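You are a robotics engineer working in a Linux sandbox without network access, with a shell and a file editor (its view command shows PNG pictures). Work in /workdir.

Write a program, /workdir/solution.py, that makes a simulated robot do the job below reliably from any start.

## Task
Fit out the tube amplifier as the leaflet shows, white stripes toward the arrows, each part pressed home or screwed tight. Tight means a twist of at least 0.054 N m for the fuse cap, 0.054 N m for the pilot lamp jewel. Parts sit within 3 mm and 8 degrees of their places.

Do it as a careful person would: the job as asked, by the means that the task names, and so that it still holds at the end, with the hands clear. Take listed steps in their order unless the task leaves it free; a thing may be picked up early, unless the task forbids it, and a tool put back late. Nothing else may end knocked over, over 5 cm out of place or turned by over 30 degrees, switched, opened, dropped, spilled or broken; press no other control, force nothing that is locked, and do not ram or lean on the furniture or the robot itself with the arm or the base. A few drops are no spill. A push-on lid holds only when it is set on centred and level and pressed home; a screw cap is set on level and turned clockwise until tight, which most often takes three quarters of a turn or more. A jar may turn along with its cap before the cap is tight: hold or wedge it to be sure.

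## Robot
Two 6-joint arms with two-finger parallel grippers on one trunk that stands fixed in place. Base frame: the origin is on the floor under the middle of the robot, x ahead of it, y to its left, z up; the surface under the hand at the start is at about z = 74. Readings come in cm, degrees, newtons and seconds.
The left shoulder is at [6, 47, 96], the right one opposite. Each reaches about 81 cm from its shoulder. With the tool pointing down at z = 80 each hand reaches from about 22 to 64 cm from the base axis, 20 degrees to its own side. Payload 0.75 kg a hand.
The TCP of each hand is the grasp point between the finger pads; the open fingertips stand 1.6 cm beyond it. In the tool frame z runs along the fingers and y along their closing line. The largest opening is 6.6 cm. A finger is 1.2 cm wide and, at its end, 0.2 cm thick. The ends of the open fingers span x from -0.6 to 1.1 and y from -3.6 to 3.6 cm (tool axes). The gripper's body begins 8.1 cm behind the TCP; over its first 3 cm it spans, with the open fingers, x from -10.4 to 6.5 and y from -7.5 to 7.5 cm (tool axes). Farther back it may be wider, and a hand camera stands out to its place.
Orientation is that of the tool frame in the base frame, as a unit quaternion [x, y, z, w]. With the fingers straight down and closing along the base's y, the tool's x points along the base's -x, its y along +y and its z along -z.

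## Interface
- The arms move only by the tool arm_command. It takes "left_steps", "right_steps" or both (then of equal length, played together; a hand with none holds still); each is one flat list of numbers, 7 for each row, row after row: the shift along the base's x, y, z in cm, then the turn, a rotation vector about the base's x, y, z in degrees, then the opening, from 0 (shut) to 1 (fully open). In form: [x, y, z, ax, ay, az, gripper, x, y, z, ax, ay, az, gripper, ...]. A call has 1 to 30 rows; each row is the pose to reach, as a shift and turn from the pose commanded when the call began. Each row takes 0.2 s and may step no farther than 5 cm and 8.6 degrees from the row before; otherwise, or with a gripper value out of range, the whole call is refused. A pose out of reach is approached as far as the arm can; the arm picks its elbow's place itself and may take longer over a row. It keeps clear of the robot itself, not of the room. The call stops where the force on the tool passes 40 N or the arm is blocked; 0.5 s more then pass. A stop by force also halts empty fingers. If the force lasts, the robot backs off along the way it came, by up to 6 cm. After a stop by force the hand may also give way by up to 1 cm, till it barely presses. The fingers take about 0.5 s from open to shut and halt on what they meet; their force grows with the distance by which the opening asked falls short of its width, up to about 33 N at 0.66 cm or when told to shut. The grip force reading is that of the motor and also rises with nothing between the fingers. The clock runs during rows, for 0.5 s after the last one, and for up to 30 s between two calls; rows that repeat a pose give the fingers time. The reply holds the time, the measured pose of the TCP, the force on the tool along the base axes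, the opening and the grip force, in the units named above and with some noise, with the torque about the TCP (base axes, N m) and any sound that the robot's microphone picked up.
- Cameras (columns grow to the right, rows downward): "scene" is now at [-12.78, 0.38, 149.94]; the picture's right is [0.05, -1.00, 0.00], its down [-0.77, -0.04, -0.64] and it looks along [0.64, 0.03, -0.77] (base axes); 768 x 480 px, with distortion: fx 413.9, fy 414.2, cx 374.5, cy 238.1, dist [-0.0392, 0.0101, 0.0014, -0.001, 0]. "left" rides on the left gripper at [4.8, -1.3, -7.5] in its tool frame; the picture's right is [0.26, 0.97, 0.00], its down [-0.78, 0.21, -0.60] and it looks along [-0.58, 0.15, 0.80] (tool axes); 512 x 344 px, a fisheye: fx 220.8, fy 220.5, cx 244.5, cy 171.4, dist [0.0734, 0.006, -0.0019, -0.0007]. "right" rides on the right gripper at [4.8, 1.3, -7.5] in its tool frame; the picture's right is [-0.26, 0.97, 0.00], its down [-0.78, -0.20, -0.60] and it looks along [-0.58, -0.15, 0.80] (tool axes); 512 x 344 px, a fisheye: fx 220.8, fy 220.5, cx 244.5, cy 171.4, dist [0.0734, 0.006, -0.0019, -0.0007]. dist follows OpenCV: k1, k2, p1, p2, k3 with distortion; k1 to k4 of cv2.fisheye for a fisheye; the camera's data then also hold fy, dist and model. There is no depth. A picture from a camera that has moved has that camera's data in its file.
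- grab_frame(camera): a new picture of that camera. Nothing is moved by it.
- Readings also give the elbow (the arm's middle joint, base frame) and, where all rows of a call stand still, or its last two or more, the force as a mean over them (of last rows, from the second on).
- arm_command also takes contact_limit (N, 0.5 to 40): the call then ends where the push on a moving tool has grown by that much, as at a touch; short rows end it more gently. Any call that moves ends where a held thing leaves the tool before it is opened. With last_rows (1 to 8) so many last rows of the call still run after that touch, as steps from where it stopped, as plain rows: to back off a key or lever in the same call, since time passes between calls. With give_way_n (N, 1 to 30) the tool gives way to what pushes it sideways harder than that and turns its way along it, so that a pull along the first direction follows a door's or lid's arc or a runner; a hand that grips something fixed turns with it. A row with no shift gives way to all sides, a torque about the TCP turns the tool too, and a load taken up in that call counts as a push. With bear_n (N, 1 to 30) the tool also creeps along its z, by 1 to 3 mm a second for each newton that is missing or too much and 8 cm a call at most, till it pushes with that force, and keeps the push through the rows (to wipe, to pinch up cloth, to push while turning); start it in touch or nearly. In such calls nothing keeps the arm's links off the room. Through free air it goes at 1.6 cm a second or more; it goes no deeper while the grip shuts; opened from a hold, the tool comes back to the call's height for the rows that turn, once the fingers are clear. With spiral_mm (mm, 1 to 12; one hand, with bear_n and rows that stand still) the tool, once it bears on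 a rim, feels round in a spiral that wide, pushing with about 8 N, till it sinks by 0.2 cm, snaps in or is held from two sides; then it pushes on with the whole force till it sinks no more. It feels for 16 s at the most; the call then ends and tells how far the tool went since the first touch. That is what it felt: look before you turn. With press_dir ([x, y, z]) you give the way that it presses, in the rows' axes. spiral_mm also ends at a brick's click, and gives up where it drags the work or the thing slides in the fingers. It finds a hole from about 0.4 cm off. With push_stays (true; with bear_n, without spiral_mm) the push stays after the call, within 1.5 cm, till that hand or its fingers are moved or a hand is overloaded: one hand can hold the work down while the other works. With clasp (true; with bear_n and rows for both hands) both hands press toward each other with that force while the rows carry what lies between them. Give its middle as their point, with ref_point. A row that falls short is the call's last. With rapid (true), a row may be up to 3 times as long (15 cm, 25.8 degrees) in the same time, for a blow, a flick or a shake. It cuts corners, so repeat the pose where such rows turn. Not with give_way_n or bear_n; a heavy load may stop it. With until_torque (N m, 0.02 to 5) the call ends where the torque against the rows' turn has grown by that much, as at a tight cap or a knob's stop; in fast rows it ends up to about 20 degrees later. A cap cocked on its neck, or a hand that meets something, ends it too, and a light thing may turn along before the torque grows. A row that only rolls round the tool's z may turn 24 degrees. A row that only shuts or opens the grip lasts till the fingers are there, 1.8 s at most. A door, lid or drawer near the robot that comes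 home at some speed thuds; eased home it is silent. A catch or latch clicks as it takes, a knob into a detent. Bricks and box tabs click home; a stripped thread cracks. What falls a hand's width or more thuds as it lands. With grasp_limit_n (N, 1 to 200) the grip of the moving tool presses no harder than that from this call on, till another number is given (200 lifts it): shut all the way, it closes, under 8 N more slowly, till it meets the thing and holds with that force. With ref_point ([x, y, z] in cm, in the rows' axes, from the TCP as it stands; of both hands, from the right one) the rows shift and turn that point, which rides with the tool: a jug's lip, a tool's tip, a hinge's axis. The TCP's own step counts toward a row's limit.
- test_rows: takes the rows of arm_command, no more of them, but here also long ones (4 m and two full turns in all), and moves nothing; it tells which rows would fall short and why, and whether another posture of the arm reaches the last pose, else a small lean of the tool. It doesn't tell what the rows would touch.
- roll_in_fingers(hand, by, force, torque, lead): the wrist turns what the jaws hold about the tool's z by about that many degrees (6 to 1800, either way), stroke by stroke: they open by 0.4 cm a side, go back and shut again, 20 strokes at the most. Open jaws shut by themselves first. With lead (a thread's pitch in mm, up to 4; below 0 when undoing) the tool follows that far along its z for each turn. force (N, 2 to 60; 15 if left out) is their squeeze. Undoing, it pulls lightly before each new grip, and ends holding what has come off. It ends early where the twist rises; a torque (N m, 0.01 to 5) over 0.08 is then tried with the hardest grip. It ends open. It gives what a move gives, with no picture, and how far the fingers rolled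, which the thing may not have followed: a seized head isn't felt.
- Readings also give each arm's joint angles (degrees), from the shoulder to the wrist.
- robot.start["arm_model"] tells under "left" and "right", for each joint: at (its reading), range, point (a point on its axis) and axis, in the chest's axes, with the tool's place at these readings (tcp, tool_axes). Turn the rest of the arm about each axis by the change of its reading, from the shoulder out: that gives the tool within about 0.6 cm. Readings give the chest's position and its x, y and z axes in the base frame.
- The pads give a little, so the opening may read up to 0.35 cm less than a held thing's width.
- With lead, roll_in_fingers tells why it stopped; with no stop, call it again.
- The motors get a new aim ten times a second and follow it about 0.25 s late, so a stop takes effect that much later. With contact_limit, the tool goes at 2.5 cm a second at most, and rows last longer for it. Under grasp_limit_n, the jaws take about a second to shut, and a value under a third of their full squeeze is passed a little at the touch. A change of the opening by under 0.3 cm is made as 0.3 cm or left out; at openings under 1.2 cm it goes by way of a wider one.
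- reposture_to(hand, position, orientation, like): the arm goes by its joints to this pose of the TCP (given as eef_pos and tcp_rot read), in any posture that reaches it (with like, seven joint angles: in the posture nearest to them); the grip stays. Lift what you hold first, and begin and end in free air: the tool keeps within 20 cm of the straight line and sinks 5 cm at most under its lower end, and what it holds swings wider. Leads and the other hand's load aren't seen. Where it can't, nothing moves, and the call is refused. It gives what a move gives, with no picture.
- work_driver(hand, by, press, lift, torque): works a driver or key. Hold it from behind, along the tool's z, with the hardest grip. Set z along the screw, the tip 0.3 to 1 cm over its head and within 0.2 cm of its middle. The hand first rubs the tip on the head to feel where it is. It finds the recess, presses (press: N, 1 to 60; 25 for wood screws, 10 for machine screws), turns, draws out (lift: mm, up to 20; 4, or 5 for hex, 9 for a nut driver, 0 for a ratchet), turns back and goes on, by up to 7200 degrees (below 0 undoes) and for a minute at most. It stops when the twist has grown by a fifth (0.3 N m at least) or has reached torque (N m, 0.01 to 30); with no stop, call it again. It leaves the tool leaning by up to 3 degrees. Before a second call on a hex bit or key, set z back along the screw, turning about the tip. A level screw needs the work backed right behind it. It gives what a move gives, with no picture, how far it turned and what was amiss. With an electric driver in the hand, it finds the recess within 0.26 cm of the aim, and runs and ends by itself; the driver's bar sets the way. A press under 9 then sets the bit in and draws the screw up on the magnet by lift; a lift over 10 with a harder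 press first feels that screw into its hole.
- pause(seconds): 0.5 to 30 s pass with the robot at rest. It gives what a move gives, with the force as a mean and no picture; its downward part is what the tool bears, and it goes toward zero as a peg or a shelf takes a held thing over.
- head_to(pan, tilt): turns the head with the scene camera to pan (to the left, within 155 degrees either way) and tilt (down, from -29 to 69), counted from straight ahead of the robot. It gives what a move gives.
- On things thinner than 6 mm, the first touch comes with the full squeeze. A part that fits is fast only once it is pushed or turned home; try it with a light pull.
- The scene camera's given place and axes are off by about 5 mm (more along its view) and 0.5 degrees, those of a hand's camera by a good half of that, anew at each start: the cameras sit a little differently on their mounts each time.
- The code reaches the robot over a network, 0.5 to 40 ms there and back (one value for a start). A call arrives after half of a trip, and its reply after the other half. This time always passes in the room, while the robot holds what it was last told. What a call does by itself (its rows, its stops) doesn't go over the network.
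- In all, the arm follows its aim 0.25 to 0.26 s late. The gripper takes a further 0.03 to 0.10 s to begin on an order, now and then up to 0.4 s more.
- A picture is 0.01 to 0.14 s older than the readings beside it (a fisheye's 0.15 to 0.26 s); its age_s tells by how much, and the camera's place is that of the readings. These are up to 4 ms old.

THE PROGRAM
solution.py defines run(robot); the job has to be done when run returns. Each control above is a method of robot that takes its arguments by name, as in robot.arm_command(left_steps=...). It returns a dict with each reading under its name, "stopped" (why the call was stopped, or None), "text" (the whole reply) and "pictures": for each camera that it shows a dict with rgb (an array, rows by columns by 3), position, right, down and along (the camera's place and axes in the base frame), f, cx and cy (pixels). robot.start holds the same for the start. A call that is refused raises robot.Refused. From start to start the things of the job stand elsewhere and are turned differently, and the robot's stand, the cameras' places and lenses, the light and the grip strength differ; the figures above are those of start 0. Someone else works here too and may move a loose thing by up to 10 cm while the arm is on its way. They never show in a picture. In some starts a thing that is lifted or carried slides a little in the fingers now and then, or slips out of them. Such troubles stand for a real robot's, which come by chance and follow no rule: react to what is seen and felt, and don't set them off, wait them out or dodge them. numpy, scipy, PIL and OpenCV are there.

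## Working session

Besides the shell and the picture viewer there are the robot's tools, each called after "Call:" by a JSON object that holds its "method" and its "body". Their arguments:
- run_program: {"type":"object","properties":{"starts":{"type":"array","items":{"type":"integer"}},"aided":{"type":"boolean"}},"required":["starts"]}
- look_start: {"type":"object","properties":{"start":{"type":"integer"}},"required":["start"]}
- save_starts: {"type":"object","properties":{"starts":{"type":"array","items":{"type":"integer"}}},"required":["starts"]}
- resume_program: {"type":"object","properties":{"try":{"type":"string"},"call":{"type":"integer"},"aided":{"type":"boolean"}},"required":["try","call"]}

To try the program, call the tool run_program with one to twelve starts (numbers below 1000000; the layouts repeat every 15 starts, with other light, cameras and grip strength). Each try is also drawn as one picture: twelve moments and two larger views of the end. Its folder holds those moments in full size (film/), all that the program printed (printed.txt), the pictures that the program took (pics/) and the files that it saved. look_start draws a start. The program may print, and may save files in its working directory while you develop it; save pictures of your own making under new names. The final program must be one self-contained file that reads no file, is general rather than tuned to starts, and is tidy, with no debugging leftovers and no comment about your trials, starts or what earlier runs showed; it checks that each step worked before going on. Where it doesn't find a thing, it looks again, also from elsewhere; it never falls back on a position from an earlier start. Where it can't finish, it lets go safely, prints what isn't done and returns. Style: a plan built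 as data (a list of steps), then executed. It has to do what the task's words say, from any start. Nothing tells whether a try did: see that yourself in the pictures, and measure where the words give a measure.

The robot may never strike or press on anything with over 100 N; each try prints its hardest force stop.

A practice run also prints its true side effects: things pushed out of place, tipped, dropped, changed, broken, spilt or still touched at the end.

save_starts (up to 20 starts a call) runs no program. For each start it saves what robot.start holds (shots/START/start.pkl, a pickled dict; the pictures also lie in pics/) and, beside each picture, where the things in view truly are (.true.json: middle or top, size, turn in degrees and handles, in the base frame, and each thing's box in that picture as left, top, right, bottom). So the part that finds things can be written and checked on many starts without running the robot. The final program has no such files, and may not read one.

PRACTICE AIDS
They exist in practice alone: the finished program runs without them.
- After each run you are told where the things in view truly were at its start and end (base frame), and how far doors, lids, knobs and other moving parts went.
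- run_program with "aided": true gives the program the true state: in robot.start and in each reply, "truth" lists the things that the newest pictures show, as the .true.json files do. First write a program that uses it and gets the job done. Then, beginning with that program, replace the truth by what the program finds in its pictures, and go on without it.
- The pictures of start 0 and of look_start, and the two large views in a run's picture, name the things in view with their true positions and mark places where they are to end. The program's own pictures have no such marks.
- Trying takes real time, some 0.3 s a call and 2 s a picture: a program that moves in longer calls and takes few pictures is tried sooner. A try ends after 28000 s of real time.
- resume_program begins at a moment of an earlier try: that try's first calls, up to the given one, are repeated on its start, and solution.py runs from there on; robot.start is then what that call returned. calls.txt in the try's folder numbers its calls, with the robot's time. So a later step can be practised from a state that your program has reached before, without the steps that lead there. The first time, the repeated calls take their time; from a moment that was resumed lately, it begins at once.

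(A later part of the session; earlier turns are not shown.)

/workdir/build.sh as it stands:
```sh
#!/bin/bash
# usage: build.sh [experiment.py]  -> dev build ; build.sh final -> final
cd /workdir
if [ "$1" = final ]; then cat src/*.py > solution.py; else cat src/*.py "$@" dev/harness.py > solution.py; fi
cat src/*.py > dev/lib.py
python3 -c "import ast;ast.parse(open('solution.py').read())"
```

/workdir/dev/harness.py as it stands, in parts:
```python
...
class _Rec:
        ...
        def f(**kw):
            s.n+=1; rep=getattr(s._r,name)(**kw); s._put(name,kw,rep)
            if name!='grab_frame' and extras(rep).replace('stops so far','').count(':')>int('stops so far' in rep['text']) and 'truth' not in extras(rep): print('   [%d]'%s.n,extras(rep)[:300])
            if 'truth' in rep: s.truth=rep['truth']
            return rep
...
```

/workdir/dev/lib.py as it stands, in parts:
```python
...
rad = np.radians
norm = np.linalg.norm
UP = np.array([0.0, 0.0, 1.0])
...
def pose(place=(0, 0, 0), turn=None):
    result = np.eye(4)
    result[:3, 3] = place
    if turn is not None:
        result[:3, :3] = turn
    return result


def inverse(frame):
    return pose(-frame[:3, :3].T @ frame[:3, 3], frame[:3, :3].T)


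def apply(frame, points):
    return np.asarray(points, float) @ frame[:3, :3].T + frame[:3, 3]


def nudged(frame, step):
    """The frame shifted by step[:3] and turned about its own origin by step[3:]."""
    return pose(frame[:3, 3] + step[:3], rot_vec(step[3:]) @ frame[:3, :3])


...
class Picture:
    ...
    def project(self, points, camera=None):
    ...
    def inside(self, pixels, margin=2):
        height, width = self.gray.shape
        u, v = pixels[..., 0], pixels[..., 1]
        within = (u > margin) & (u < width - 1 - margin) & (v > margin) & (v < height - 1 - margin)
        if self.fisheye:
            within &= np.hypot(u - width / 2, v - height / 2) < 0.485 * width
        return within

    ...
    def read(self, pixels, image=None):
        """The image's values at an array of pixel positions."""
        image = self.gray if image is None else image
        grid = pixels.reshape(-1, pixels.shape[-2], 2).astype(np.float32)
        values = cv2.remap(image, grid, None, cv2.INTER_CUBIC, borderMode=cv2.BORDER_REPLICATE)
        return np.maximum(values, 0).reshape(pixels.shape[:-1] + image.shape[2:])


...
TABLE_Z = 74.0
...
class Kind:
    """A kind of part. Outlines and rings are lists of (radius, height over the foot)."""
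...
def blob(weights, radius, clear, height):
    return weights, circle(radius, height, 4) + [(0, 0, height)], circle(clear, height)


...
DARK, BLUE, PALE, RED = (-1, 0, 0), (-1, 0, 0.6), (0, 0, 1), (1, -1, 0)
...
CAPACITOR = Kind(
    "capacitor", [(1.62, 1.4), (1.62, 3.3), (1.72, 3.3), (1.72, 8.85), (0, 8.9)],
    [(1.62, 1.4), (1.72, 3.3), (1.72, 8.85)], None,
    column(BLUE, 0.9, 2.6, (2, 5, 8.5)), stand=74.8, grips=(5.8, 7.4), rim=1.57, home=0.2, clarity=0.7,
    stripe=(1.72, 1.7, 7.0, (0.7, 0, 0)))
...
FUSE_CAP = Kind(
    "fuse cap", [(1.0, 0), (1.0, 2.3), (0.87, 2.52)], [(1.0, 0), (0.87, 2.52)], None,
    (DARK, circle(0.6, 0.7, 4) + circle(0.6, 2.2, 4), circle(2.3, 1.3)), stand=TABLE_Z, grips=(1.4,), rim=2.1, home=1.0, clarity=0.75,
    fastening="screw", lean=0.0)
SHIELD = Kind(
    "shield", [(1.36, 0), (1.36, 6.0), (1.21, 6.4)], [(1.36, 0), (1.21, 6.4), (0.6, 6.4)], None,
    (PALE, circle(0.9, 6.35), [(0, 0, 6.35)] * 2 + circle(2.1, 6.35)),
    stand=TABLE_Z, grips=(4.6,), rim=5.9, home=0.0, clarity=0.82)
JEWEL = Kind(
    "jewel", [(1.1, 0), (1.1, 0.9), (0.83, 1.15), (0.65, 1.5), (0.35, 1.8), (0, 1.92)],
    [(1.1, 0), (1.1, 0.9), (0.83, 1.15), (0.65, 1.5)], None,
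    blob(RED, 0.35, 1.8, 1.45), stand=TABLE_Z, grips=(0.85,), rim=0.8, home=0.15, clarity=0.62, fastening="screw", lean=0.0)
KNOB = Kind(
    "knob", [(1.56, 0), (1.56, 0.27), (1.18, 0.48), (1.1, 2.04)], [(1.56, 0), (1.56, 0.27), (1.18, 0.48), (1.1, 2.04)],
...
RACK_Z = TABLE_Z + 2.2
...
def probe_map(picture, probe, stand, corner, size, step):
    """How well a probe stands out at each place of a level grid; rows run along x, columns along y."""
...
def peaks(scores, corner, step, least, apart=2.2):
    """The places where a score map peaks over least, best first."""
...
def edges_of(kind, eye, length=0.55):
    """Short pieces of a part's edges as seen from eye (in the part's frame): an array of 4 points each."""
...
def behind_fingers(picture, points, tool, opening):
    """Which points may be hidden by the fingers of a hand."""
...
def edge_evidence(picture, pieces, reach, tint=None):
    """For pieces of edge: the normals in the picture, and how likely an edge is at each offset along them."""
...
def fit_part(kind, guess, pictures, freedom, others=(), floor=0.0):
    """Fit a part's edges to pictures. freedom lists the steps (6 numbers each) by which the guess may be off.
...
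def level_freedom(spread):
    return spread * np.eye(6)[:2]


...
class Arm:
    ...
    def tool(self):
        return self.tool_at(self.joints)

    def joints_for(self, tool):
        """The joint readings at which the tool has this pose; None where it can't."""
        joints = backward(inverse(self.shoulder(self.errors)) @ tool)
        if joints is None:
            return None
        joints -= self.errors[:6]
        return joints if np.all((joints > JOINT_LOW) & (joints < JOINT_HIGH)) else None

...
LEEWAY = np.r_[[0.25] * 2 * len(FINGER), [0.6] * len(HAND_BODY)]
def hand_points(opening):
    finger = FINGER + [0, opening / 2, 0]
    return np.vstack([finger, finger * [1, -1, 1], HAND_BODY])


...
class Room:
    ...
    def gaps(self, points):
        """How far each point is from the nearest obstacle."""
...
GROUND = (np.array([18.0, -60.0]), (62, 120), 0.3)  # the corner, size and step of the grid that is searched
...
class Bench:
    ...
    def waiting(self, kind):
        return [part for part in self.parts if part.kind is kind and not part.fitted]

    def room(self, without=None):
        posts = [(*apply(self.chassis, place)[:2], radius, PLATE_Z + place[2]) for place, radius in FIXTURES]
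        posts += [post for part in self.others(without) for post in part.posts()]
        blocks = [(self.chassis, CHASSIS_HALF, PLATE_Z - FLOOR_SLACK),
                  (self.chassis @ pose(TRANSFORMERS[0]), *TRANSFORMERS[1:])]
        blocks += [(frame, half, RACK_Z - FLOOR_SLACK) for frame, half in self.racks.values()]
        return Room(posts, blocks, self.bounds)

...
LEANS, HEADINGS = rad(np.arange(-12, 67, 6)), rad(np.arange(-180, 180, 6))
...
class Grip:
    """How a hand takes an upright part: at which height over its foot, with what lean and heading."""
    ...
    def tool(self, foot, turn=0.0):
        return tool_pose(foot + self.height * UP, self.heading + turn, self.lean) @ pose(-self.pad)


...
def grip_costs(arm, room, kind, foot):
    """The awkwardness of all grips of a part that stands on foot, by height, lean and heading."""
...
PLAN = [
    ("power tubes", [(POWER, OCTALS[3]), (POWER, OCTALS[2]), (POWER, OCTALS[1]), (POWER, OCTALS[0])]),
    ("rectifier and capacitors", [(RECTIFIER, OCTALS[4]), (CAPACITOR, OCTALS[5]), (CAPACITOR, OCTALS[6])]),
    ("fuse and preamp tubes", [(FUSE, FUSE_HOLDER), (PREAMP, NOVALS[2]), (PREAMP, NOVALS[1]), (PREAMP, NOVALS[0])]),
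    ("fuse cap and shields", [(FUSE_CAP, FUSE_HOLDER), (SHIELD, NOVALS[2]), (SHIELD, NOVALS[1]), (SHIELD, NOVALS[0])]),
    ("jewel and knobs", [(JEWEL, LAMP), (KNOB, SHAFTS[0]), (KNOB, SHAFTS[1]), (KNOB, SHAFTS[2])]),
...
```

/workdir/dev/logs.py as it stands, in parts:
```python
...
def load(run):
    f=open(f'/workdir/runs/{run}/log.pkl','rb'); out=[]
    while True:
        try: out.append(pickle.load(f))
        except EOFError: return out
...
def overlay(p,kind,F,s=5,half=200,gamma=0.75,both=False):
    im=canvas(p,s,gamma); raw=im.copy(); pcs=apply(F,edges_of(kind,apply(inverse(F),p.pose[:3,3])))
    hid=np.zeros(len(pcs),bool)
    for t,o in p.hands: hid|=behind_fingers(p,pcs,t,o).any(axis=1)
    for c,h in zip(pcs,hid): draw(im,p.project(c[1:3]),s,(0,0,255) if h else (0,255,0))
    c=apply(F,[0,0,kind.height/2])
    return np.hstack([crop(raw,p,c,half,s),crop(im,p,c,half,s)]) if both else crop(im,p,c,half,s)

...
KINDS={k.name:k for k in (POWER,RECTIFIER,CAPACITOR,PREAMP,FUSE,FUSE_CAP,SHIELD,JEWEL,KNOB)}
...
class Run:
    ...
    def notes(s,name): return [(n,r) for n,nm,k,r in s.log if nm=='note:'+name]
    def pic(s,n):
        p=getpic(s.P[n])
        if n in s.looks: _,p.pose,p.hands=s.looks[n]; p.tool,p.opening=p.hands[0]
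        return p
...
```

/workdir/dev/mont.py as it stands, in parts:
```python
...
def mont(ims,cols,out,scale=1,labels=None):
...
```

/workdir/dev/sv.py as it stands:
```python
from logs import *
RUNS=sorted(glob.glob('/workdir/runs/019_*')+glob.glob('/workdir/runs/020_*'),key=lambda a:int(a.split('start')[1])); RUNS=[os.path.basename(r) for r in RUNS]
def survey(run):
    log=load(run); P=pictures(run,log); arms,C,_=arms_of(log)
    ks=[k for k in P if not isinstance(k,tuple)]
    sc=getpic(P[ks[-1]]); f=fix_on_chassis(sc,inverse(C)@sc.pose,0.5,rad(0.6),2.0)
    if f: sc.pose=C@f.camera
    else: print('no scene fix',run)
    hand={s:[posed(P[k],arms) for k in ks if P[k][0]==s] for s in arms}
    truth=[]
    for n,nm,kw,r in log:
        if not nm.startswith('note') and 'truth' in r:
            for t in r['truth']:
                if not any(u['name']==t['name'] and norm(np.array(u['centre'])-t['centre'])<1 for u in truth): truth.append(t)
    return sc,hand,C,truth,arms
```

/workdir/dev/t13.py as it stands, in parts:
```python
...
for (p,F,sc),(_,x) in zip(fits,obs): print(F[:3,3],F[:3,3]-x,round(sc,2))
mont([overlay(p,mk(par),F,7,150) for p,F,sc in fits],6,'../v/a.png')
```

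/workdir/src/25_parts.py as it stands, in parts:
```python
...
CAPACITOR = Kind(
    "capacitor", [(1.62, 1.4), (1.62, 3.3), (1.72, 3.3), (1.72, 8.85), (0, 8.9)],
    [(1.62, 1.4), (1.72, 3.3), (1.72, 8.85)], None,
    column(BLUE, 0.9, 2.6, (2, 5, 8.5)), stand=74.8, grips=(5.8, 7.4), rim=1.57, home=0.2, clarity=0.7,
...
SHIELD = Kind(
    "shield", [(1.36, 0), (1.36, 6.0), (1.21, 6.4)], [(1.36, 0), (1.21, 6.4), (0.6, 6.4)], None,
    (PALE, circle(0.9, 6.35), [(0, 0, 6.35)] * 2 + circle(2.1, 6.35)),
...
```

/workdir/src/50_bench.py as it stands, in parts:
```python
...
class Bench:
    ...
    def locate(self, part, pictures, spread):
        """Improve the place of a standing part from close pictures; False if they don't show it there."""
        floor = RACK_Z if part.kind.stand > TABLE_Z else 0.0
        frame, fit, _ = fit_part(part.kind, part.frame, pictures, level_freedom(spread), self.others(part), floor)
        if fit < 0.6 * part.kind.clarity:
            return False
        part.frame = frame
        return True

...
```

View /workdir/v/a.png

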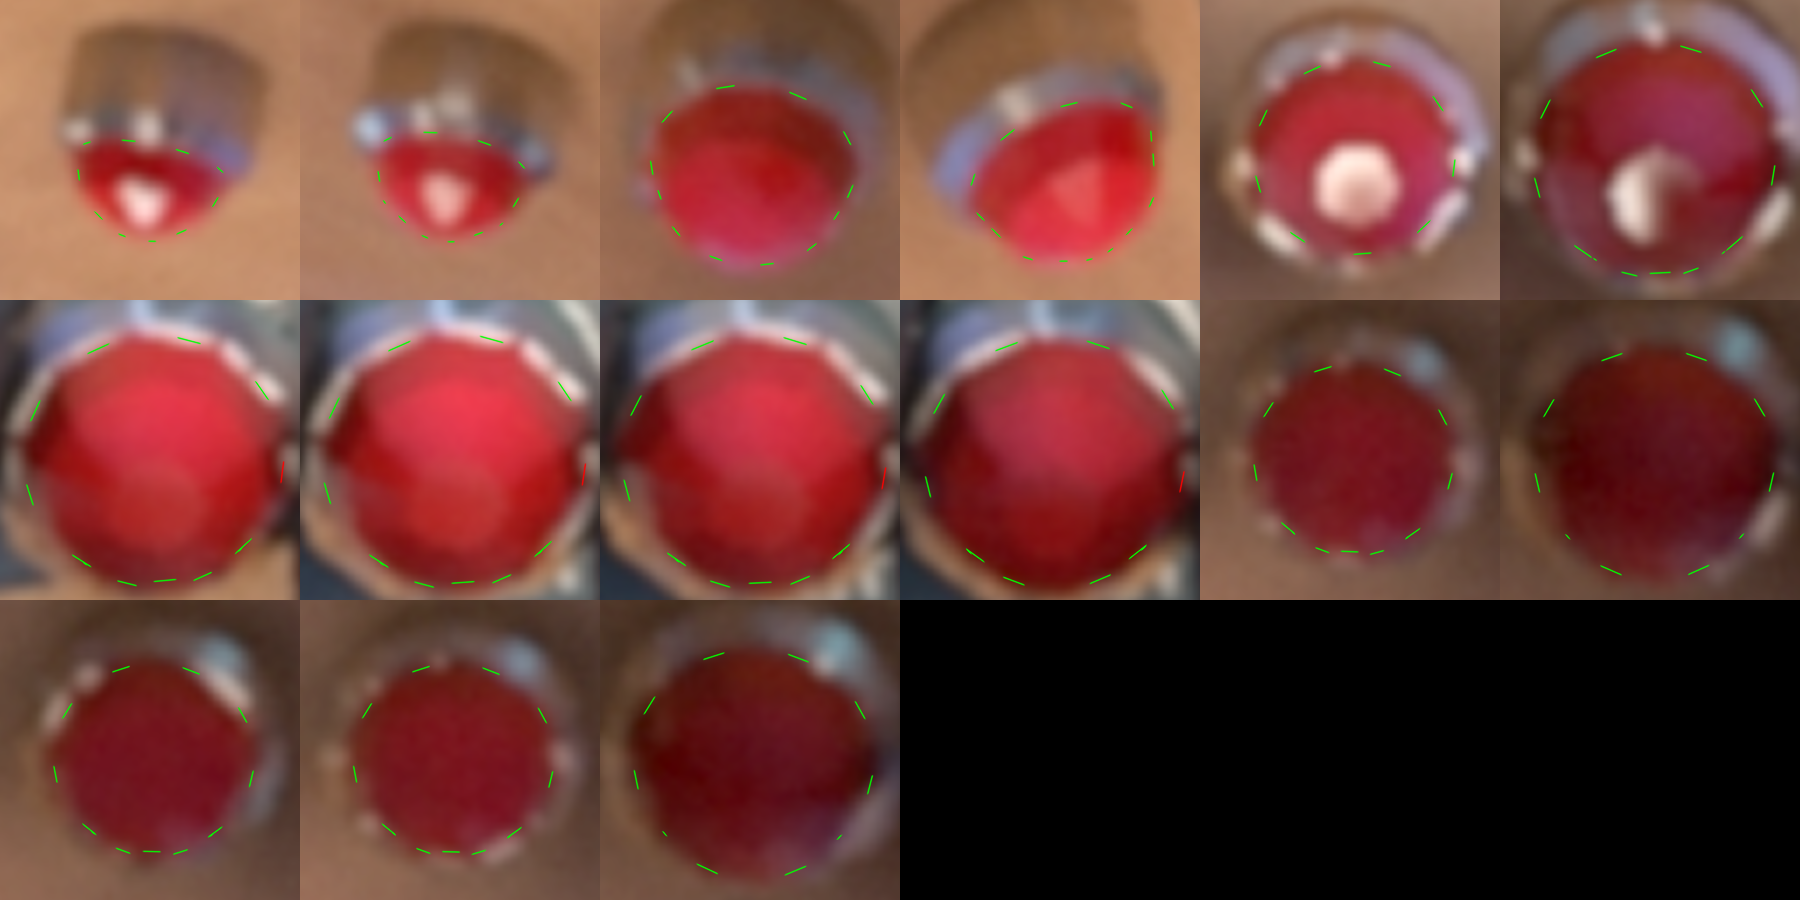

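```bash
cd /workdir && python3 - <<'E'
s=open('src/25_parts.py').read()
old=s[s.index("JEWEL = Kind("):s.index("KNOB = Kind(")]
s=s.replace(old,'''JEWEL = Kind(
    "jewel", [(1.1, 0), (1.1, 0.9), (0.83, 1.1), (0.68, 1.55), (0.29, 1.84), (0, 1.88)], [(0.83, 1.1)], None,
    blob(RED, 0.35, 1.8, 1.45), stand=TABLE_Z, grips=(0.85,), rim=0.8, home=0.15, clarity=0.8, fastening="screw",
    lean=0.0, tint=(1.5, -1.5, 0))
''')
s=s.replace("[(1.62, 1.4), (1.72, 3.3), (1.72, 8.85)], None,","[(1.62, 1.4), (1.72, 3.3), (1.72, 8.85)], None,")
open('src/25_parts.py','w').write(s)
E
./build.sh dev/trace.py; cd dev; cat > t14.py <<'E'
from logs import *
import lib
D=[]
for run in ('022_start45','022_start49','022_start54','022_start55'):
    R=Run(run); seen=set()
    for n,(kn,F,ok,sc) in R.notes('locate'):
        key=(n,kn,tuple(F[:2,3].round(0)))
        if n not in R.P or key in seen or kn=='preamp tube' and n>520: continue
        seen.add(key); p=R.pic(n)
        if norm(p.pose[:3,3]-F[:3,3])<20 and p.inside(p.project(F[:3,3]+UP),20) and sc>0.25: D.append((kn,R,n,F))
rng=np.random.default_rng(0)
for mode in ('lin','sqrt'):
  for kn in KINDS:
    S=[d for d in D if d[0]==kn]; S=[S[i] for i in rng.permutation(len(S))[:25]]; T=[];Fa=[]
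    for _,R,n,F in S:
        p=R.pic(n); k=KINDS[kn]
        if mode=='sqrt' and not k.tint: p.rgb=24*np.sqrt(p.rgb+6)
        fl=RACK_Z if k.stand>74 else 0
        T.append(fit_part(k,F,[p],level_freedom(.4),(),fl)[1]); a=rng.uniform(0,7)
        Fa.append(fit_part(k,nudged(F,[3*np.cos(a),3*np.sin(a),0,0,0,0]),[p],level_freedom(.4),(),fl)[1])
    print(mode,kn,len(S),'true',np.percentile(T,[0,10,50]),'false',np.percentile(Fa,[50,90,100]))
E
python3 t14.py
```

```text
lin power tube 25 true [0.33 0.36 0.49] false [0.23 0.32 0.38]
lin rectifier 5 true [0.47 0.48 0.55] false [0.25 0.27 0.28]
lin capacitor 17 true [0.35 0.37 0.49] false [0.2  0.35 0.43]
lin preamp tube 25 true [0.48 0.49 0.63] false [0.23 0.31 0.39]
lin fuse 7 true [0.44 0.46 0.49] false [0.09 0.16 0.18]
lin fuse cap 4 true [0.64 0.64 0.67] false [0.12 0.16 0.17]
lin shield 17 true [0.42 0.43 0.48] false [0.11 0.14 0.18]
lin jewel 7 true [0.5  0.54 0.76] false [0.01 0.02 0.02]
lin knob 12 true [0.56 0.62 0.66] false [0.08 0.12 0.13]
sqrt power tube 25 true [0.35 0.37 0.51] false [0.28 0.36 0.61]
sqrt rectifier 5 true [0.48 0.5  0.56] false [0.24 0.32 0.34]
sqrt capacitor 17 true [0.36 0.4  0.47] false [0.23 0.3  0.34]
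sqrt preamp tube 25 true [0.43 0.49 0.59] false [0.21 0.28 0.33]
sqrt fuse 7 true [0.44 0.49 0.53] false [0.15 0.25 0.27]
sqrt fuse cap 4 true [0.71 0.72 0.74] false [0.14 0.16 0.16]
sqrt shield 17 true [0.43 0.44 0.51] false [0.12 0.2  0.29]
sqrt jewel 7 true [0.5  0.54 0.76] false [0.01 0.02 0.02]
sqrt knob 12 true [0.62 0.67 0.71] false [0.12 0.13 0.13]
```

```bash
cd /workdir/dev; cat > t15.py <<'E'
from logs import *
import dataclasses,sys
def mk(k,p):
    if k=='capacitor':
        rb,zb,rc,zc,rt,zt=p
        return dataclasses.replace(CAPACITOR,hull=[(rb,1.4),(rb,zb),(rc,zb),(rc,zc),(rt,zt),(0,zt)],rings=[(rb,1.4),(rc,zb),(rt,zt)])
    if k=='shield':
        r,z,rt,zt,rh,zh=p
        return dataclasses.replace(SHIELD,hull=[(r,0),(r,z),(rt,zt)],rings=[(r,0),(rt,zt),(rh,zh)])
P0=dict(capacitor=[1.62,3.3,1.72,8.75,1.4,8.85],shield=[1.36,6.0,1.21,6.4,.6,6.4])
ims=[]
for k in P0:
    obs=[]
    for run in ('022_start45','022_start49','022_start55'):
        R=Run(run); seen=set()
        for n,(kn,F,ok,sc) in R.notes('locate'):
            key=(n,tuple(F[:2,3].round(0)))
            if kn==k and n in R.P and key not in seen and sc>.25:
                seen.add(key); p=R.pic(n)
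                if norm(p.pose[:3,3]-F[:3,3])<23 and p.inside(p.project(F[:3,3]+4*UP),40): obs.append((p,F))
    par=np.array(P0[k]); n=len(par)
    for it in range(5):
        kind=mk(k,par); H=np.eye(n)/.1**2; g=(P0[k]-par)/.1**2; fits=[]; sz=.05
        for p,F0 in obs:
            F,sc,cov=fit_part(kind,F0,[p],np.diag([.2,.2,sz,0,0,0])[:3],(),RACK_Z*(k!='shield')); fits.append((p,F,sc))
            eye=apply(inverse(F),p.pose[:3,3]); L=edges_of(kind,eye); W=apply(F,L)
            ok=(p.inside(p.project(W),3)&~behind_fingers(p,W,*p.hands[0])).all(axis=1); px=p.project(W).mean(axis=1); J=[]
            for i in range(n):
                L2=edges_of(mk(k,par+1e-6*np.eye(n)[i]),eye)
                if L2.shape!=L.shape: break
                J.append((p.project(apply(F,L2)).mean(axis=1)-px)/1e-6)
            else:
                J+=[(p.project(W+1e-4*e).mean(axis=1)-px)/1e-4 for e in np.eye(3)]
                nrm,place,st=edge_evidence(p,W[ok],4); A=np.sum(np.array(J)[:,ok]*nrm,axis=2).T
                sh=st*np.exp(-.5*(place/1.5)**2); w=sh.sum(1)/(sh.sum(1)+.15)/.6**2; d=(sh*place).sum(1)/(sh.sum(1)+1e-9)
                h=(A.T*w)@A; b=A.T@(w*d); h[n:,n:]+=np.diag([1/.2**2,1/.2**2,1/sz**2]); b[-1]-=(F[2,3]-F0[2,3])/sz**2; X=np.linalg.solve(h[n:,n:],h[n:,:n])
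                H+=h[:n,:n]-h[:n,n:]@X; g+=b[:n]-X.T@b[n:]
        par=par+np.linalg.solve(H,g); print(k,len(obs),par.round(3),np.percentile([f[2] for f in fits],[0,10,50]),np.median([f[1][2,3]-kind.stand for f in fits]))
    fits.sort(key=lambda f:f[2])
    ims+=[overlay(p,mk(k,par),F,3,220) for p,F,sc in fits[::len(fits)//4][:4]]
mont(ims,4,'../v/a.png')
E
python3 t15.py
```

```text
capacitor 21 [1.6  3.28 1.71 8.7  1.37 8.82] [0.58 0.59 0.64] -0.0453985630582423
capacitor 21 [1.6  3.28 1.71 8.69 1.33 8.85] [0.56 0.63 0.67] 0.008809549795287808
capacitor 21 [1.61 3.28 1.71 8.68 1.31 8.87] [0.65 0.68 0.74] 0.00559949776454971
capacitor 21 [1.61 3.27 1.71 8.67 1.31 8.87] [0.71 0.75 0.78] 0.0076220570396827725
capacitor 21 [1.61 3.27 1.71 8.67 1.31 8.87] [0.7  0.75 0.79] 0.008725382204360699
shield 17 [1.33 5.9  1.19 6.37 0.59 6.37] [0.5  0.5  0.55] -0.09309043116851967
shield 17 [1.33 5.82 1.19 6.36 0.59 6.36] [0.53 0.53 0.6 ] -0.004313116673188233
shield 17 [1.33 5.81 1.19 6.36 0.59 6.36] [0.51 0.54 0.61] 0.0011329019053079037
shield 17 [1.33 5.81 1.19 6.36 0.59 6.36] [0.51 0.53 0.61] 0.0008069138757065275
shield 17 [1.33 5.8  1.19 6.36 0.59 6.36] [0.52 0.53 0.61] 0.002460755200544895
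```

View /workdir/v/a.png

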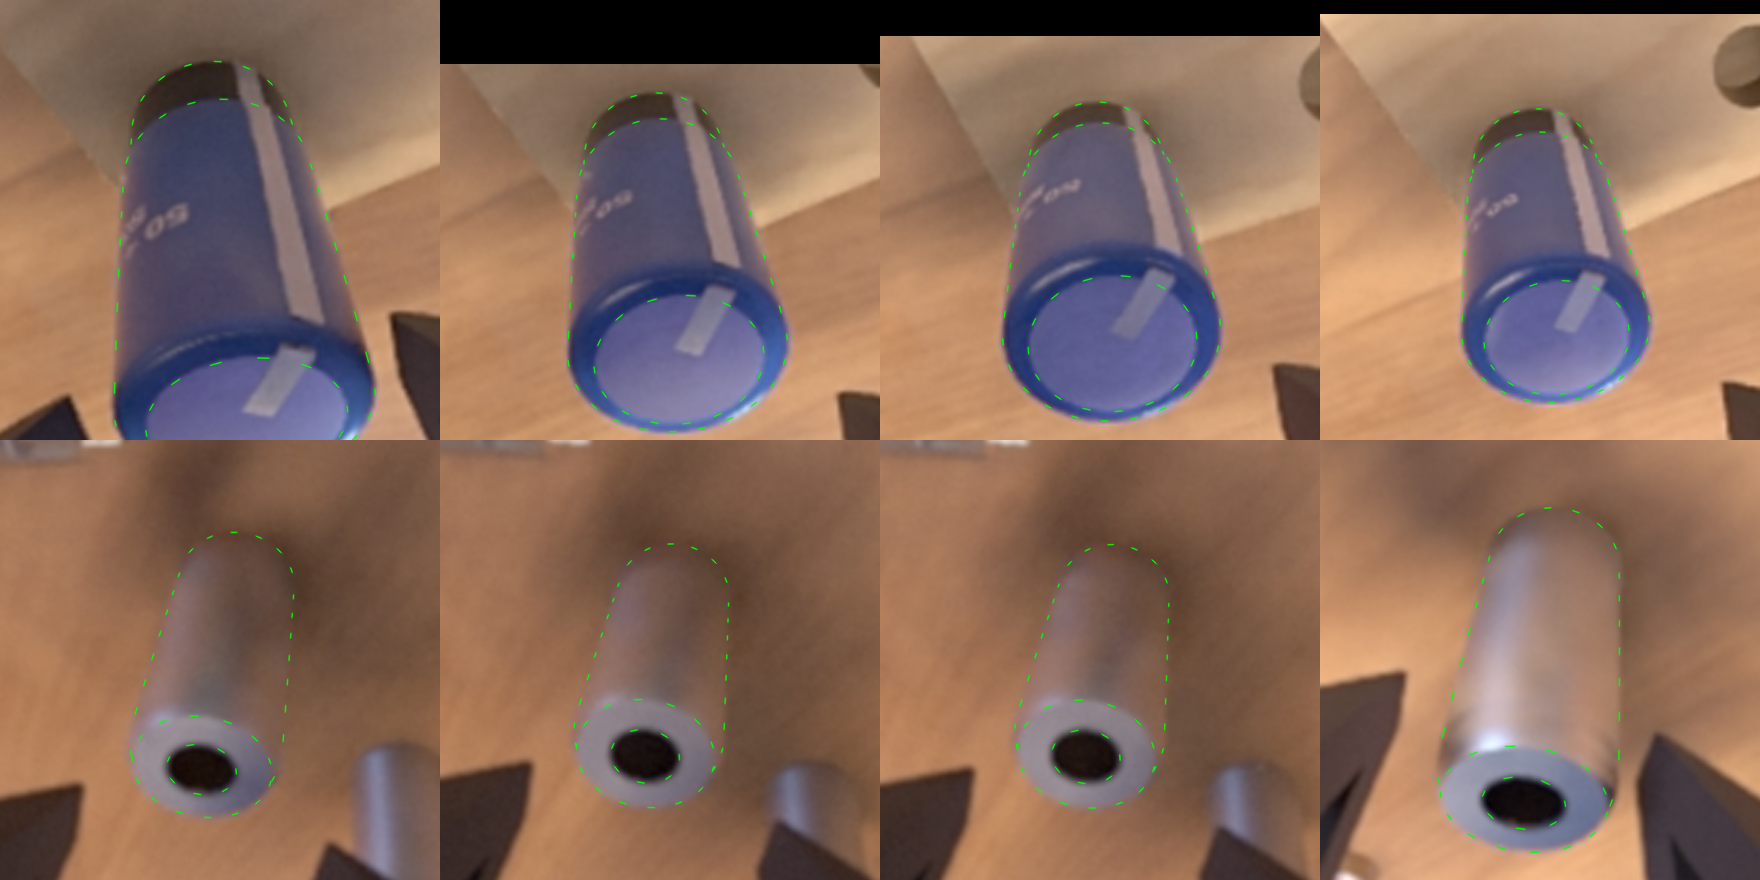

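```bash
cd /workdir && python3 - <<'E'
s=open('src/25_parts.py').read()
s=s.replace('''[(1.62, 1.4), (1.62, 3.3), (1.72, 3.3), (1.72, 8.85), (0, 8.9)],
    [(1.62, 1.4), (1.72, 3.3), (1.72, 8.85)], None,''','''[(1.61, 1.4), (1.61, 3.27), (1.71, 3.27), (1.71, 8.67), (1.31, 8.87), (0, 8.87)],
    [(1.61, 1.4), (1.71, 3.27), (1.31, 8.87)], None,''')
s=s.replace("[(1.36, 0), (1.36, 6.0), (1.21, 6.4)], [(1.36, 0), (1.21, 6.4), (0.6, 6.4)]","[(1.34, 0), (1.34, 5.8), (1.19, 6.36)], [(1.34, 0), (1.19, 6.36), (0.59, 6.36)]")
open('src/25_parts.py','w').write(s)
s=open('src/50_bench.py').read()
s=s.replace("if fit < 0.6 * part.kind.clarity:","if fit < 0.27:")
open('src/50_bench.py','w').write(s)
E
./build.sh dev/trace.py; cd dev; cat t5.py; time python3 t5.py | tail -20; cat t7.py
```

```text
from sv import *
import time
N={POWER:'power',RECTIFIER:'rectif',CAPACITOR:'capac',PREAMP:'preamp',SHIELD:'shield',KNOB:'knob',FUSE:'fuse'}
def bench_of(r):
    sc,hand,C,truth,arms=survey(r); b=Bench(); b.chassis=C
    b.find_rack(sc,0); b.find_rack(sc,1)
    for k in LOOSE_PARTS: b.find_loose(sc,k)
    b.mark_bounds(); return b,truth,arms,sc
if __name__=='__main__':
  import pickle; Kind.__reduce__=lambda s:(eval,('[k for k in (POWER,RECTIFIER,CAPACITOR,PREAMP,FUSE,FUSE_CAP,SHIELD,JEWEL,KNOB) if k.name==%r][0]'%s.name,))
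  out={}
  for r in RUNS:
    t0=time.time(); b,truth,arms,sc=bench_of(r); c=[t for t in truth if 'chassis' in t['name']][0]; err={}
    for p in b.parts:
        ts=[t for t in truth if N.get(p.kind,'zzz') in t['name']]
        if ts:
            t=min(ts,key=lambda t:norm(p.place[:2]-t['centre'][:2])); d=norm(p.place[:2]-t['centre'][:2]-.7*(b.chassis[:2,3]-c['centre'][:2]))
            err.setdefault(N[p.kind],[]).append(round(float(d),1))
            if d<2 and p.kind.stripe: p.frame=pose(p.place,rot_z(rad(t['yaw'])))
            elif p.kind.stripe: p.frame=pose(p.place,rot_z(rad(-90)))
    print(r,len(b.parts),'%.1fs'%(time.time()-t0),err,[p.place[:2].round(0).tolist() for p in b.parts if p.kind in(FUSE_CAP,JEWEL)]); out[r]=(b,arms)
  pickle.dump(out,open('/workdir/dev/benches.pkl','wb'))
019_start45 18 2.0s {'power': [0.3, 0.4, 0.2, 0.3], 'preamp': [0.1, 0.3, 0.1], 'capac': [0.6, 0.7], 'rectif': [0.4], 'fuse': [0.3], 'shield': [0.0, 0.1, 0.1], 'knob': [8.0, 0.1, 0.2]} [[41.0, -20.0]]
019_start46 18 2.2s {'power': [0.4, 0.4, 0.2, 0.3], 'preamp': [0.3, 0.1, 0.1], 'capac': [0.4, 0.4], 'rectif': [0.2], 'fuse': [0.3], 'shield': [0.1, 0.1, 0.2], 'knob': [0.1, 7.8, 0.2]} [[50.0, -23.0]]
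019_start47 19 2.1s {'power': [0.8, 0.7, 0.6, 0.8], 'preamp': [0.4, 0.4, 0.4], 'capac': [0.2, 0.2], 'rectif': [0.3], 'fuse': [0.1], 'shield': [0.2, 0.3, 0.4], 'knob': [7.9, 0.1, 0.1]} [[49.0, -16.0], [38.0, 48.0]]
019_start48 18 1.9s {'power': [0.3, 0.3, 0.2, 0.2], 'preamp': [0.2, 0.1, 0.1], 'capac': [0.3, 0.3], 'rectif': [0.1], 'fuse': [0.2], 'shield': [0.1, 0.2, 0.2], 'knob': [0.1, 12.0, 0.0]} [[42.0, -29.0]]
020_start49 18 1.8s {'power': [0.8, 0.7, 0.7, 0.8], 'preamp': [0.4, 0.3, 0.3], 'capac': [0.4, 0.1], 'rectif': [0.0], 'fuse': [0.3], 'shield': [0.2, 0.3, 0.3], 'knob': [8.0, 0.2, 0.2]} [[47.0, -27.0]]
019_start50 19 1.9s {'power': [0.2, 0.3, 0.3, 0.3], 'preamp': [0.1, 0.0, 0.1], 'capac': [0.5, 0.5], 'rectif': [0.2], 'fuse': [0.2], 'shield': [0.0, 0.0, 0.0], 'knob': [9.6, 0.2, 0.2]} [[40.0, -26.0], [34.0, 36.0]]
019_start51 19 2.2s {'power': [0.3, 0.4, 0.4, 0.2], 'preamp': [0.2, 0.2, 0.1], 'capac': [0.7, 0.9], 'rectif': [0.7], 'fuse': [0.5], 'shield': [0.2, 0.1, 0.1], 'knob': [0.7, 0.5, 7.5]} [[50.0, -29.0], [41.0, 39.0]]
019_start52 18 2.0s {'power': [0.3, 0.3, 0.4, 0.3], 'preamp': [0.1, 0.1, 0.3], 'capac': [0.1, 0.2], 'rectif': [0.3], 'fuse': [0.4], 'shield': [0.1, 0.1, 0.0], 'knob': [8.1, 0.0, 0.1]} [[48.0, -32.0]]
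019_start53 19 2.0s {'power': [0.8, 0.6, 0.5, 0.8], 'preamp': [0.8, 0.6, 0.6], 'capac': [0.8, 1.0], 'rectif': [0.7], 'fuse': [0.4], 'shield': [0.5, 0.6, 0.6], 'knob': [0.4, 0.4, 12.1]} [[39.0, -30.0], [31.0, 42.0]]
020_start54 18 2.3s {'power': [0.1, 0.1, 0.1, 0.1], 'preamp': [0.3, 0.3, 0.2], 'capac': [0.5, 0.6], 'rectif': [0.4], 'fuse': [0.2], 'shield': [0.3, 0.2, 0.3], 'knob': [0.2, 0.3, 7.7]} [[44.0, -30.0]]
020_start55 19 2.2s {'power': [0.5, 0.3, 0.4, 0.4], 'preamp': [0.3, 0.2, 0.1], 'capac': [0.3, 0.2], 'rectif': [0.0], 'fuse': [0.2], 'shield': [0.1, 0.0, 0.1], 'knob': [9.9, 0.0, 0.0]} [[50.0, -27.0], [42.0, 42.0]]
020_start56 19 2.3s {'power': [0.7, 0.8, 0.6, 0.8], 'preamp': [0.5, 0.5, 0.3], 'capac': [0.3, 0.3], 'rectif': [0.1], 'fuse': [0.1], 'shield': [0.2, 0.2, 0.2], 'knob': [7.4, 0.1, 0.1]} [[46.0, -30.0], [33.0, 40.0]]
020_start57 18 1.9s {'power': [0.3, 0.2, 0.3, 0.2], 'preamp': [0.5, 0.5, 0.3], 'capac': [0.1, 0.3], 'rectif': [0.2], 'fuse': [0.3], 'shield': [0.2, 0.2, 0.2], 'knob': [0.1, 12.1, 0.1]} [[44.0, -28.0]]
020_start58 19 1.9s {'power': [0.4, 0.3, 0.4, 0.4], 'preamp': [0.1, 0.1, 0.1], 'capac': [0.1, 0.3], 'rectif': [0.2], 'fuse': [0.3], 'shield': [0.1, 0.0, 0.0], 'knob': [7.3, 0.1, 0.1]} [[43.0, -23.0], [36.0, 39.0]]
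020_start59 18 1.8s {'power': [0.6, 0.5, 0.4, 0.6], 'preamp': [0.3, 0.2, 0.2], 'capac': [0.1, 0.3], 'rectif': [0.2], 'fuse': [0.5], 'shield': [0.1, 0.1, 0.1], 'knob': [0.1, 0.2, 10.5]} [[38.0, -19.0]]
from t5 import *
import pickle,sys
B=pickle.load(open('/workdir/dev/benches.pkl','rb'))
ORDER=[(POWER,OCTALS[i]) for i in (3,2,1,0)]+([(RECTIFIER,OCTALS[4]),(CAPACITOR,OCTALS[5]),(CAPACITOR,OCTALS[6])] if sys.argv[1]=='a' else [(CAPACITOR,OCTALS[5]),(RECTIFIER,OCTALS[4]),(CAPACITOR,OCTALS[6])])+[(FUSE,FUSE_HOLDER)]+[(PREAMP,p) for p in NOVALS[::-1]]+[(FUSE_CAP,FUSE_HOLDER)]+[(SHIELD,p) for p in NOVALS[::-1]]+[(JEWEL,LAMP)]+[(KNOB,p) for p in SHAFTS]
for r,(b,arms) in B.items():
    t0=time.time(); out=[]
    for kind,spot in ORDER:
        seat=b.chassis@pose([*spot[:2],kind.home]); ps=b.waiting(kind); a=arms['left' if ps[0].place[1]>5 else 'right']
        under=[p for p in b.parts if p.fitted and norm(p.place[:2]-seat[:2,3])<1]
        S=grip_costs(a,b.room(under[0] if under else None),kind,seat[:3,3]); P={p:grip_costs(a,b.room(p),kind,p.place) for p in ps}; txt=''
        for k in range(4):
            m=min((plan_move(p,P[p],S,seat) for p in ps),key=lambda m:m.cost)
            if not m.in_place or m.cost==np.inf: break
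            m.part.frame=m.part.frame@pose(turn=rot_z(m.turn)); txt+='T%d '%np.degrees(m.turn)
        out.append('%s:%s%.1f/l%d'%(kind.name[:2]+kind.name[-1],txt,m.cost,round(np.degrees(m.grip.lean))))
        m.part.frame=seat; m.part.fitted=True
    print(int(r[-2:])%15,'%.0fs'%(time.time()-t0),' '.join(out),flush=True)
real	0m30.918s
user	0m29.419s
sys	0m1.566s
```

```bash
cd /workdir/dev; cat > t16.py <<'E'
from sv import *
for r in RUNS:
    sc,hand,C,truth,arms=survey(r); out=[]
    for pl,st in peaks(probe_map(sc,JEWEL.probe,74,*GROUND),GROUND[0],GROUND[2],.25)[:4]:
        F,fit,_=fit_part(JEWEL,pose([*pl,74]),[sc],level_freedom(.25)); out.append('%s %.2f %.2f'%(pl.round(),st,fit))
    print(r,out)
E
python3 t16.py
```

```text
019_start45 ['[27. 41.] 0.87 0.65']
019_start46 ['[30. 32.] 1.11 0.50']
019_start47 ['[38. 48.] 0.84 0.82']
019_start48 ['[35. 32.] 1.10 0.58']
020_start49 ['[40. 40.] 0.95 0.67']
019_start50 ['[34. 36.] 0.96 0.71']
019_start51 ['[41. 39.] 1.04 0.73', '[ 79. -38.] 0.31 0.51']
019_start52 ['[40. 38.] 0.91 0.65']
019_start53 ['[31. 42.] 1.09 0.76', '[ 65. -36.] 0.26 0.30']
020_start54 ['[27. 32.] 0.99 0.57']
020_start55 ['[42. 42.] 0.93 0.81']
020_start56 ['[33. 40.] 1.06 0.75']
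020_start57 ['[29. 34.] 1.09 0.61']
020_start58 ['[35. 39.] 1.07 0.68']
020_start59 ['[28. 33.] 1.03 0.53']
```

```bash
cd /workdir && sed -i 's/rim=0.8, home=0.15, clarity=0.8/rim=0.8, home=0.15, clarity=0.5/' src/25_parts.py && ./build.sh dev/trace.py && cd dev && python3 t5.py | cut -c1-16 | tr '\n' ' '; cat > t17.py <<'E'
from t5 import *
import pickle,sys
B=pickle.load(open('/workdir/dev/benches.pkl','rb'))
ORDER=[(k,s) for t,f in PLAN for k,s in f]
def runs(ok):
    ok2=np.r_[ok,ok]; best=(0,0); i=0
    for s in range(len(ok)):
        n=0
        while n<len(ok) and ok2[s+n]: n+=1
        best=max(best,(n,s))
    return '%d..%d'%(-180+6*best[1],-180+6*(best[1]+best[0]-1)) if best[0] else '-'
for r,(b,arms) in list(B.items())[::2]:
    for kind,spot in ORDER:
        seat=b.chassis@pose([*spot[:2],kind.home]); ps=b.waiting(kind); a=arms['left' if ps[0].place[1]>5 else 'right']
        if kind.fastening=='screw':
            S=grip_costs(a,b.room(),kind,seat[:3,3]); L=((LEANS-kind.lean)/rad(40))**2
            print(r[-2:],kind.name,seat[:2,3].round(),' '.join('L%d:%s'%(round(np.degrees(l)),runs(S[0,i]-L[i]<3.5)) for i,l in enumerate(LEANS) if i%1==0 and l<rad(45)))
        ps[0].frame=seat; ps[0].fitted=True
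E
python3 t17.py
```

```text
019_start45 19 1 019_start46 19 2 019_start47 19 1 019_start48 19 2 020_start49 19 2 019_start50 19 2 019_start51 19 2 019_start52 19 2 019_start53 19 2 020_start54 19 1 020_start55 19 1 020_start56 19 1 020_start57 19 1 020_start58 19 1 020_start59 19 1 45 fuse cap [43.  3.] L-12:- L-6:- L0:- L6:- L12:- L18:0..6 L24:-6..6 L30:-12..12 L36:-12..12 L42:-18..12
45 jewel [38. 24.] L-12:168..210 L-6:168..198 L0:174..192 L6:-72..12 L12:-84..24 L18:-90..54 L24:-24..54 L30:-12..54 L36:-6..54 L42:-6..54
47 fuse cap [52.  3.] L-12:- L-6:- L0:- L6:- L12:- L18:- L24:- L30:- L36:6..18 L42:0..18
47 jewel [45. 23.] L-12:168..216 L-6:174..204 L0:174..192 L6:-66..18 L12:-78..30 L18:-84..60 L24:-90..60 L30:-12..60 L36:-6..60 L42:-6..60
49 fuse cap [46. -9.] L-12:- L-6:- L0:- L6:- L12:-12..6 L18:-30..6 L24:-30..6 L30:-30..12 L36:-30..12 L42:-30..12
49 jewel [41. 12.] L-12:156..210 L-6:162..198 L0:162..192 L6:-72..12 L12:-84..24 L18:-90..54 L24:-96..54 L30:-36..54 L36:-24..54 L42:-18..54
51 fuse cap [46. -7.] L-12:- L-6:- L0:- L6:- L12:-24..12 L18:-30..12 L24:-24..12 L30:-24..12 L36:-24..12 L42:-24..18
51 jewel [40. 14.] L-12:156..216 L-6:162..204 L0:162..192 L6:-72..18 L12:-78..30 L18:-84..60 L24:-90..60 L30:-30..60 L36:-18..60 L42:-18..54
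53 fuse cap [44. -5.] L-12:- L-6:- L0:- L6:- L12:-12..12 L18:-30..6 L24:-30..12 L30:-24..12 L36:-24..12 L42:-24..12
53 jewel [39. 15.] L-12:156..216 L-6:162..204 L0:168..192 L6:-72..12 L12:-78..24 L18:-90..60 L24:-90..60 L30:-18..60 L36:-12..54 L42:-12..54
55 fuse cap [54. -9.] L-12:- L-6:- L0:- L6:- L12:-6..12 L18:-24..12 L24:-24..12 L30:-24..18 L36:-24..18 L42:-24..18
55 jewel [47. 11.] L-12:162..216 L-6:162..204 L0:168..198 L6:-66..18 L12:-78..30 L18:-84..60 L24:-90..60 L30:-90..60 L36:-24..60 L42:-18..60
57 fuse cap [41. -6.] L-12:- L-6:- L0:- L6:- L12:-18..0 L18:-36..0 L24:-36..0 L30:-36..6 L36:-36..6 L42:-36..6
57 jewel [39. 15.] L-12:156..204 L-6:156..192 L0:162..186 L6:-78..6 L12:-90..18 L18:-96..48 L24:-102..48 L30:-24..48 L36:-18..48 L42:-12..48
59 fuse cap [51. -9.] L-12:- L-6:- L0:- L6:- L12:-24..12 L18:-30..12 L24:-24..12 L30:-24..12 L36:-24..12 L42:-24..12
59 jewel [46. 12.] L-12:156..216 L-6:156..204 L0:162..192 L6:-72..18 L12:-78..24 L18:-84..60 L24:-90..60 L30:-96..60 L36:-24..60 L42:-18..54
```

```bash
cd /workdir/dev; cat > t17.py <<'E'
from t5 import *
import pickle,sys
B=pickle.load(open('/workdir/dev/benches.pkl','rb'))
ORDER=[(k,s) for t,f in PLAN for k,s in f]
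H=np.arange(-120,121,3)
def runs(ok):
    best=(0,0)
    for s in range(len(ok)):
        n=0
        while s+n<len(ok) and ok[s+n]: n+=1
        best=max(best,(n,s))
    return '%d..%d'%(H[best[1]],H[best[1]+best[0]-1]) if best[0] else '-'
for r,(b,arms) in list(B.items())[::2]:
    for kind,spot in ORDER:
        seat=b.chassis@pose([*spot[:2],kind.home]); ps=b.waiting(kind)
        if kind is FUSE_CAP:
            room=b.room()
            for a in arms.values():
                def ok(l,h):
                    T=Grip(kind,1.9,rad(l),rad(h)).tool(seat[:3,3]+.2*UP); q=a.joints_for(T)
                    return q is not None and q[2]>rad(33) and q[4]>rad(15) and abs(q[3])<rad(110) and (room.gaps(apply(T,hand_points(2.7)))-LEEWAY).min()>0.05
                print(r[-2:],a.side[0],seat[:2,3].round(),' '.join('L%d:%s'%(l,runs([ok(l,h) for h in H])) for l in (0,10,20,30,40,50,60)))
        ps[0].frame=seat; ps[0].fitted=True
E
python3 t17.py
```

```text
45 l [43.  3.] L0:- L10:-27..21 L20:-48..21 L30:-36..21 L40:-36..21 L50:-33..21 L60:-21..24
45 r [43.  3.] L0:- L10:- L20:-6..21 L30:-15..21 L40:-18..21 L50:-18..21 L60:-15..24
47 l [52.  3.] L0:- L10:- L20:-45..6 L30:-30..18 L40:-30..21 L50:-30..24 L60:-24..21
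47 r [52.  3.] L0:- L10:- L20:- L30:15..24 L40:0..24 L50:-3..27 L60:-6..30
49 l [46. -9.] L0:- L10:- L20:- L30:-36..-27 L40:-36..-12 L50:-33..-6 L60:-33..-3
49 r [46. -9.] L0:- L10:-27..21 L20:-48..21 L30:-36..21 L40:-36..21 L50:-33..21 L60:-33..15
51 l [46. -7.] L0:- L10:- L20:- L30:-30..-18 L40:-30..-6 L50:-30..0 L60:-30..0
51 r [46. -7.] L0:- L10:-21..24 L20:-45..24 L30:-30..24 L40:-30..24 L50:-30..24 L60:-30..18
53 l [44. -5.] L0:- L10:- L20:-45..-18 L30:-33..0 L40:-33..6 L50:-33..9 L60:-33..9
53 r [44. -5.] L0:- L10:-24..24 L20:-45..21 L30:-33..21 L40:-33..24 L50:-33..24 L60:-33..18
55 l [54. -9.] L0:- L10:- L20:- L30:- L40:- L50:-30..-24 L60:-30..-18
55 r [54. -9.] L0:- L10:-15..27 L20:-30..24 L30:-30..24 L40:-30..27 L50:-30..21 L60:-30..12
57 l [41. -6.] L0:- L10:- L20:-54..-15 L30:-42..0 L40:-42..6 L50:-39..9 L60:-33..6
57 r [41. -6.] L0:- L10:-33..15 L20:-54..15 L30:-42..15 L40:-42..15 L50:-39..15 L60:-42..15
59 l [51. -9.] L0:- L10:- L20:- L30:- L40:-33..-33 L50:-30..-18 L60:-30..-15
59 r [51. -9.] L0:- L10:-24..24 L20:-45..24 L30:-33..24 L40:-33..24 L50:-30..21 L60:-30..12
```

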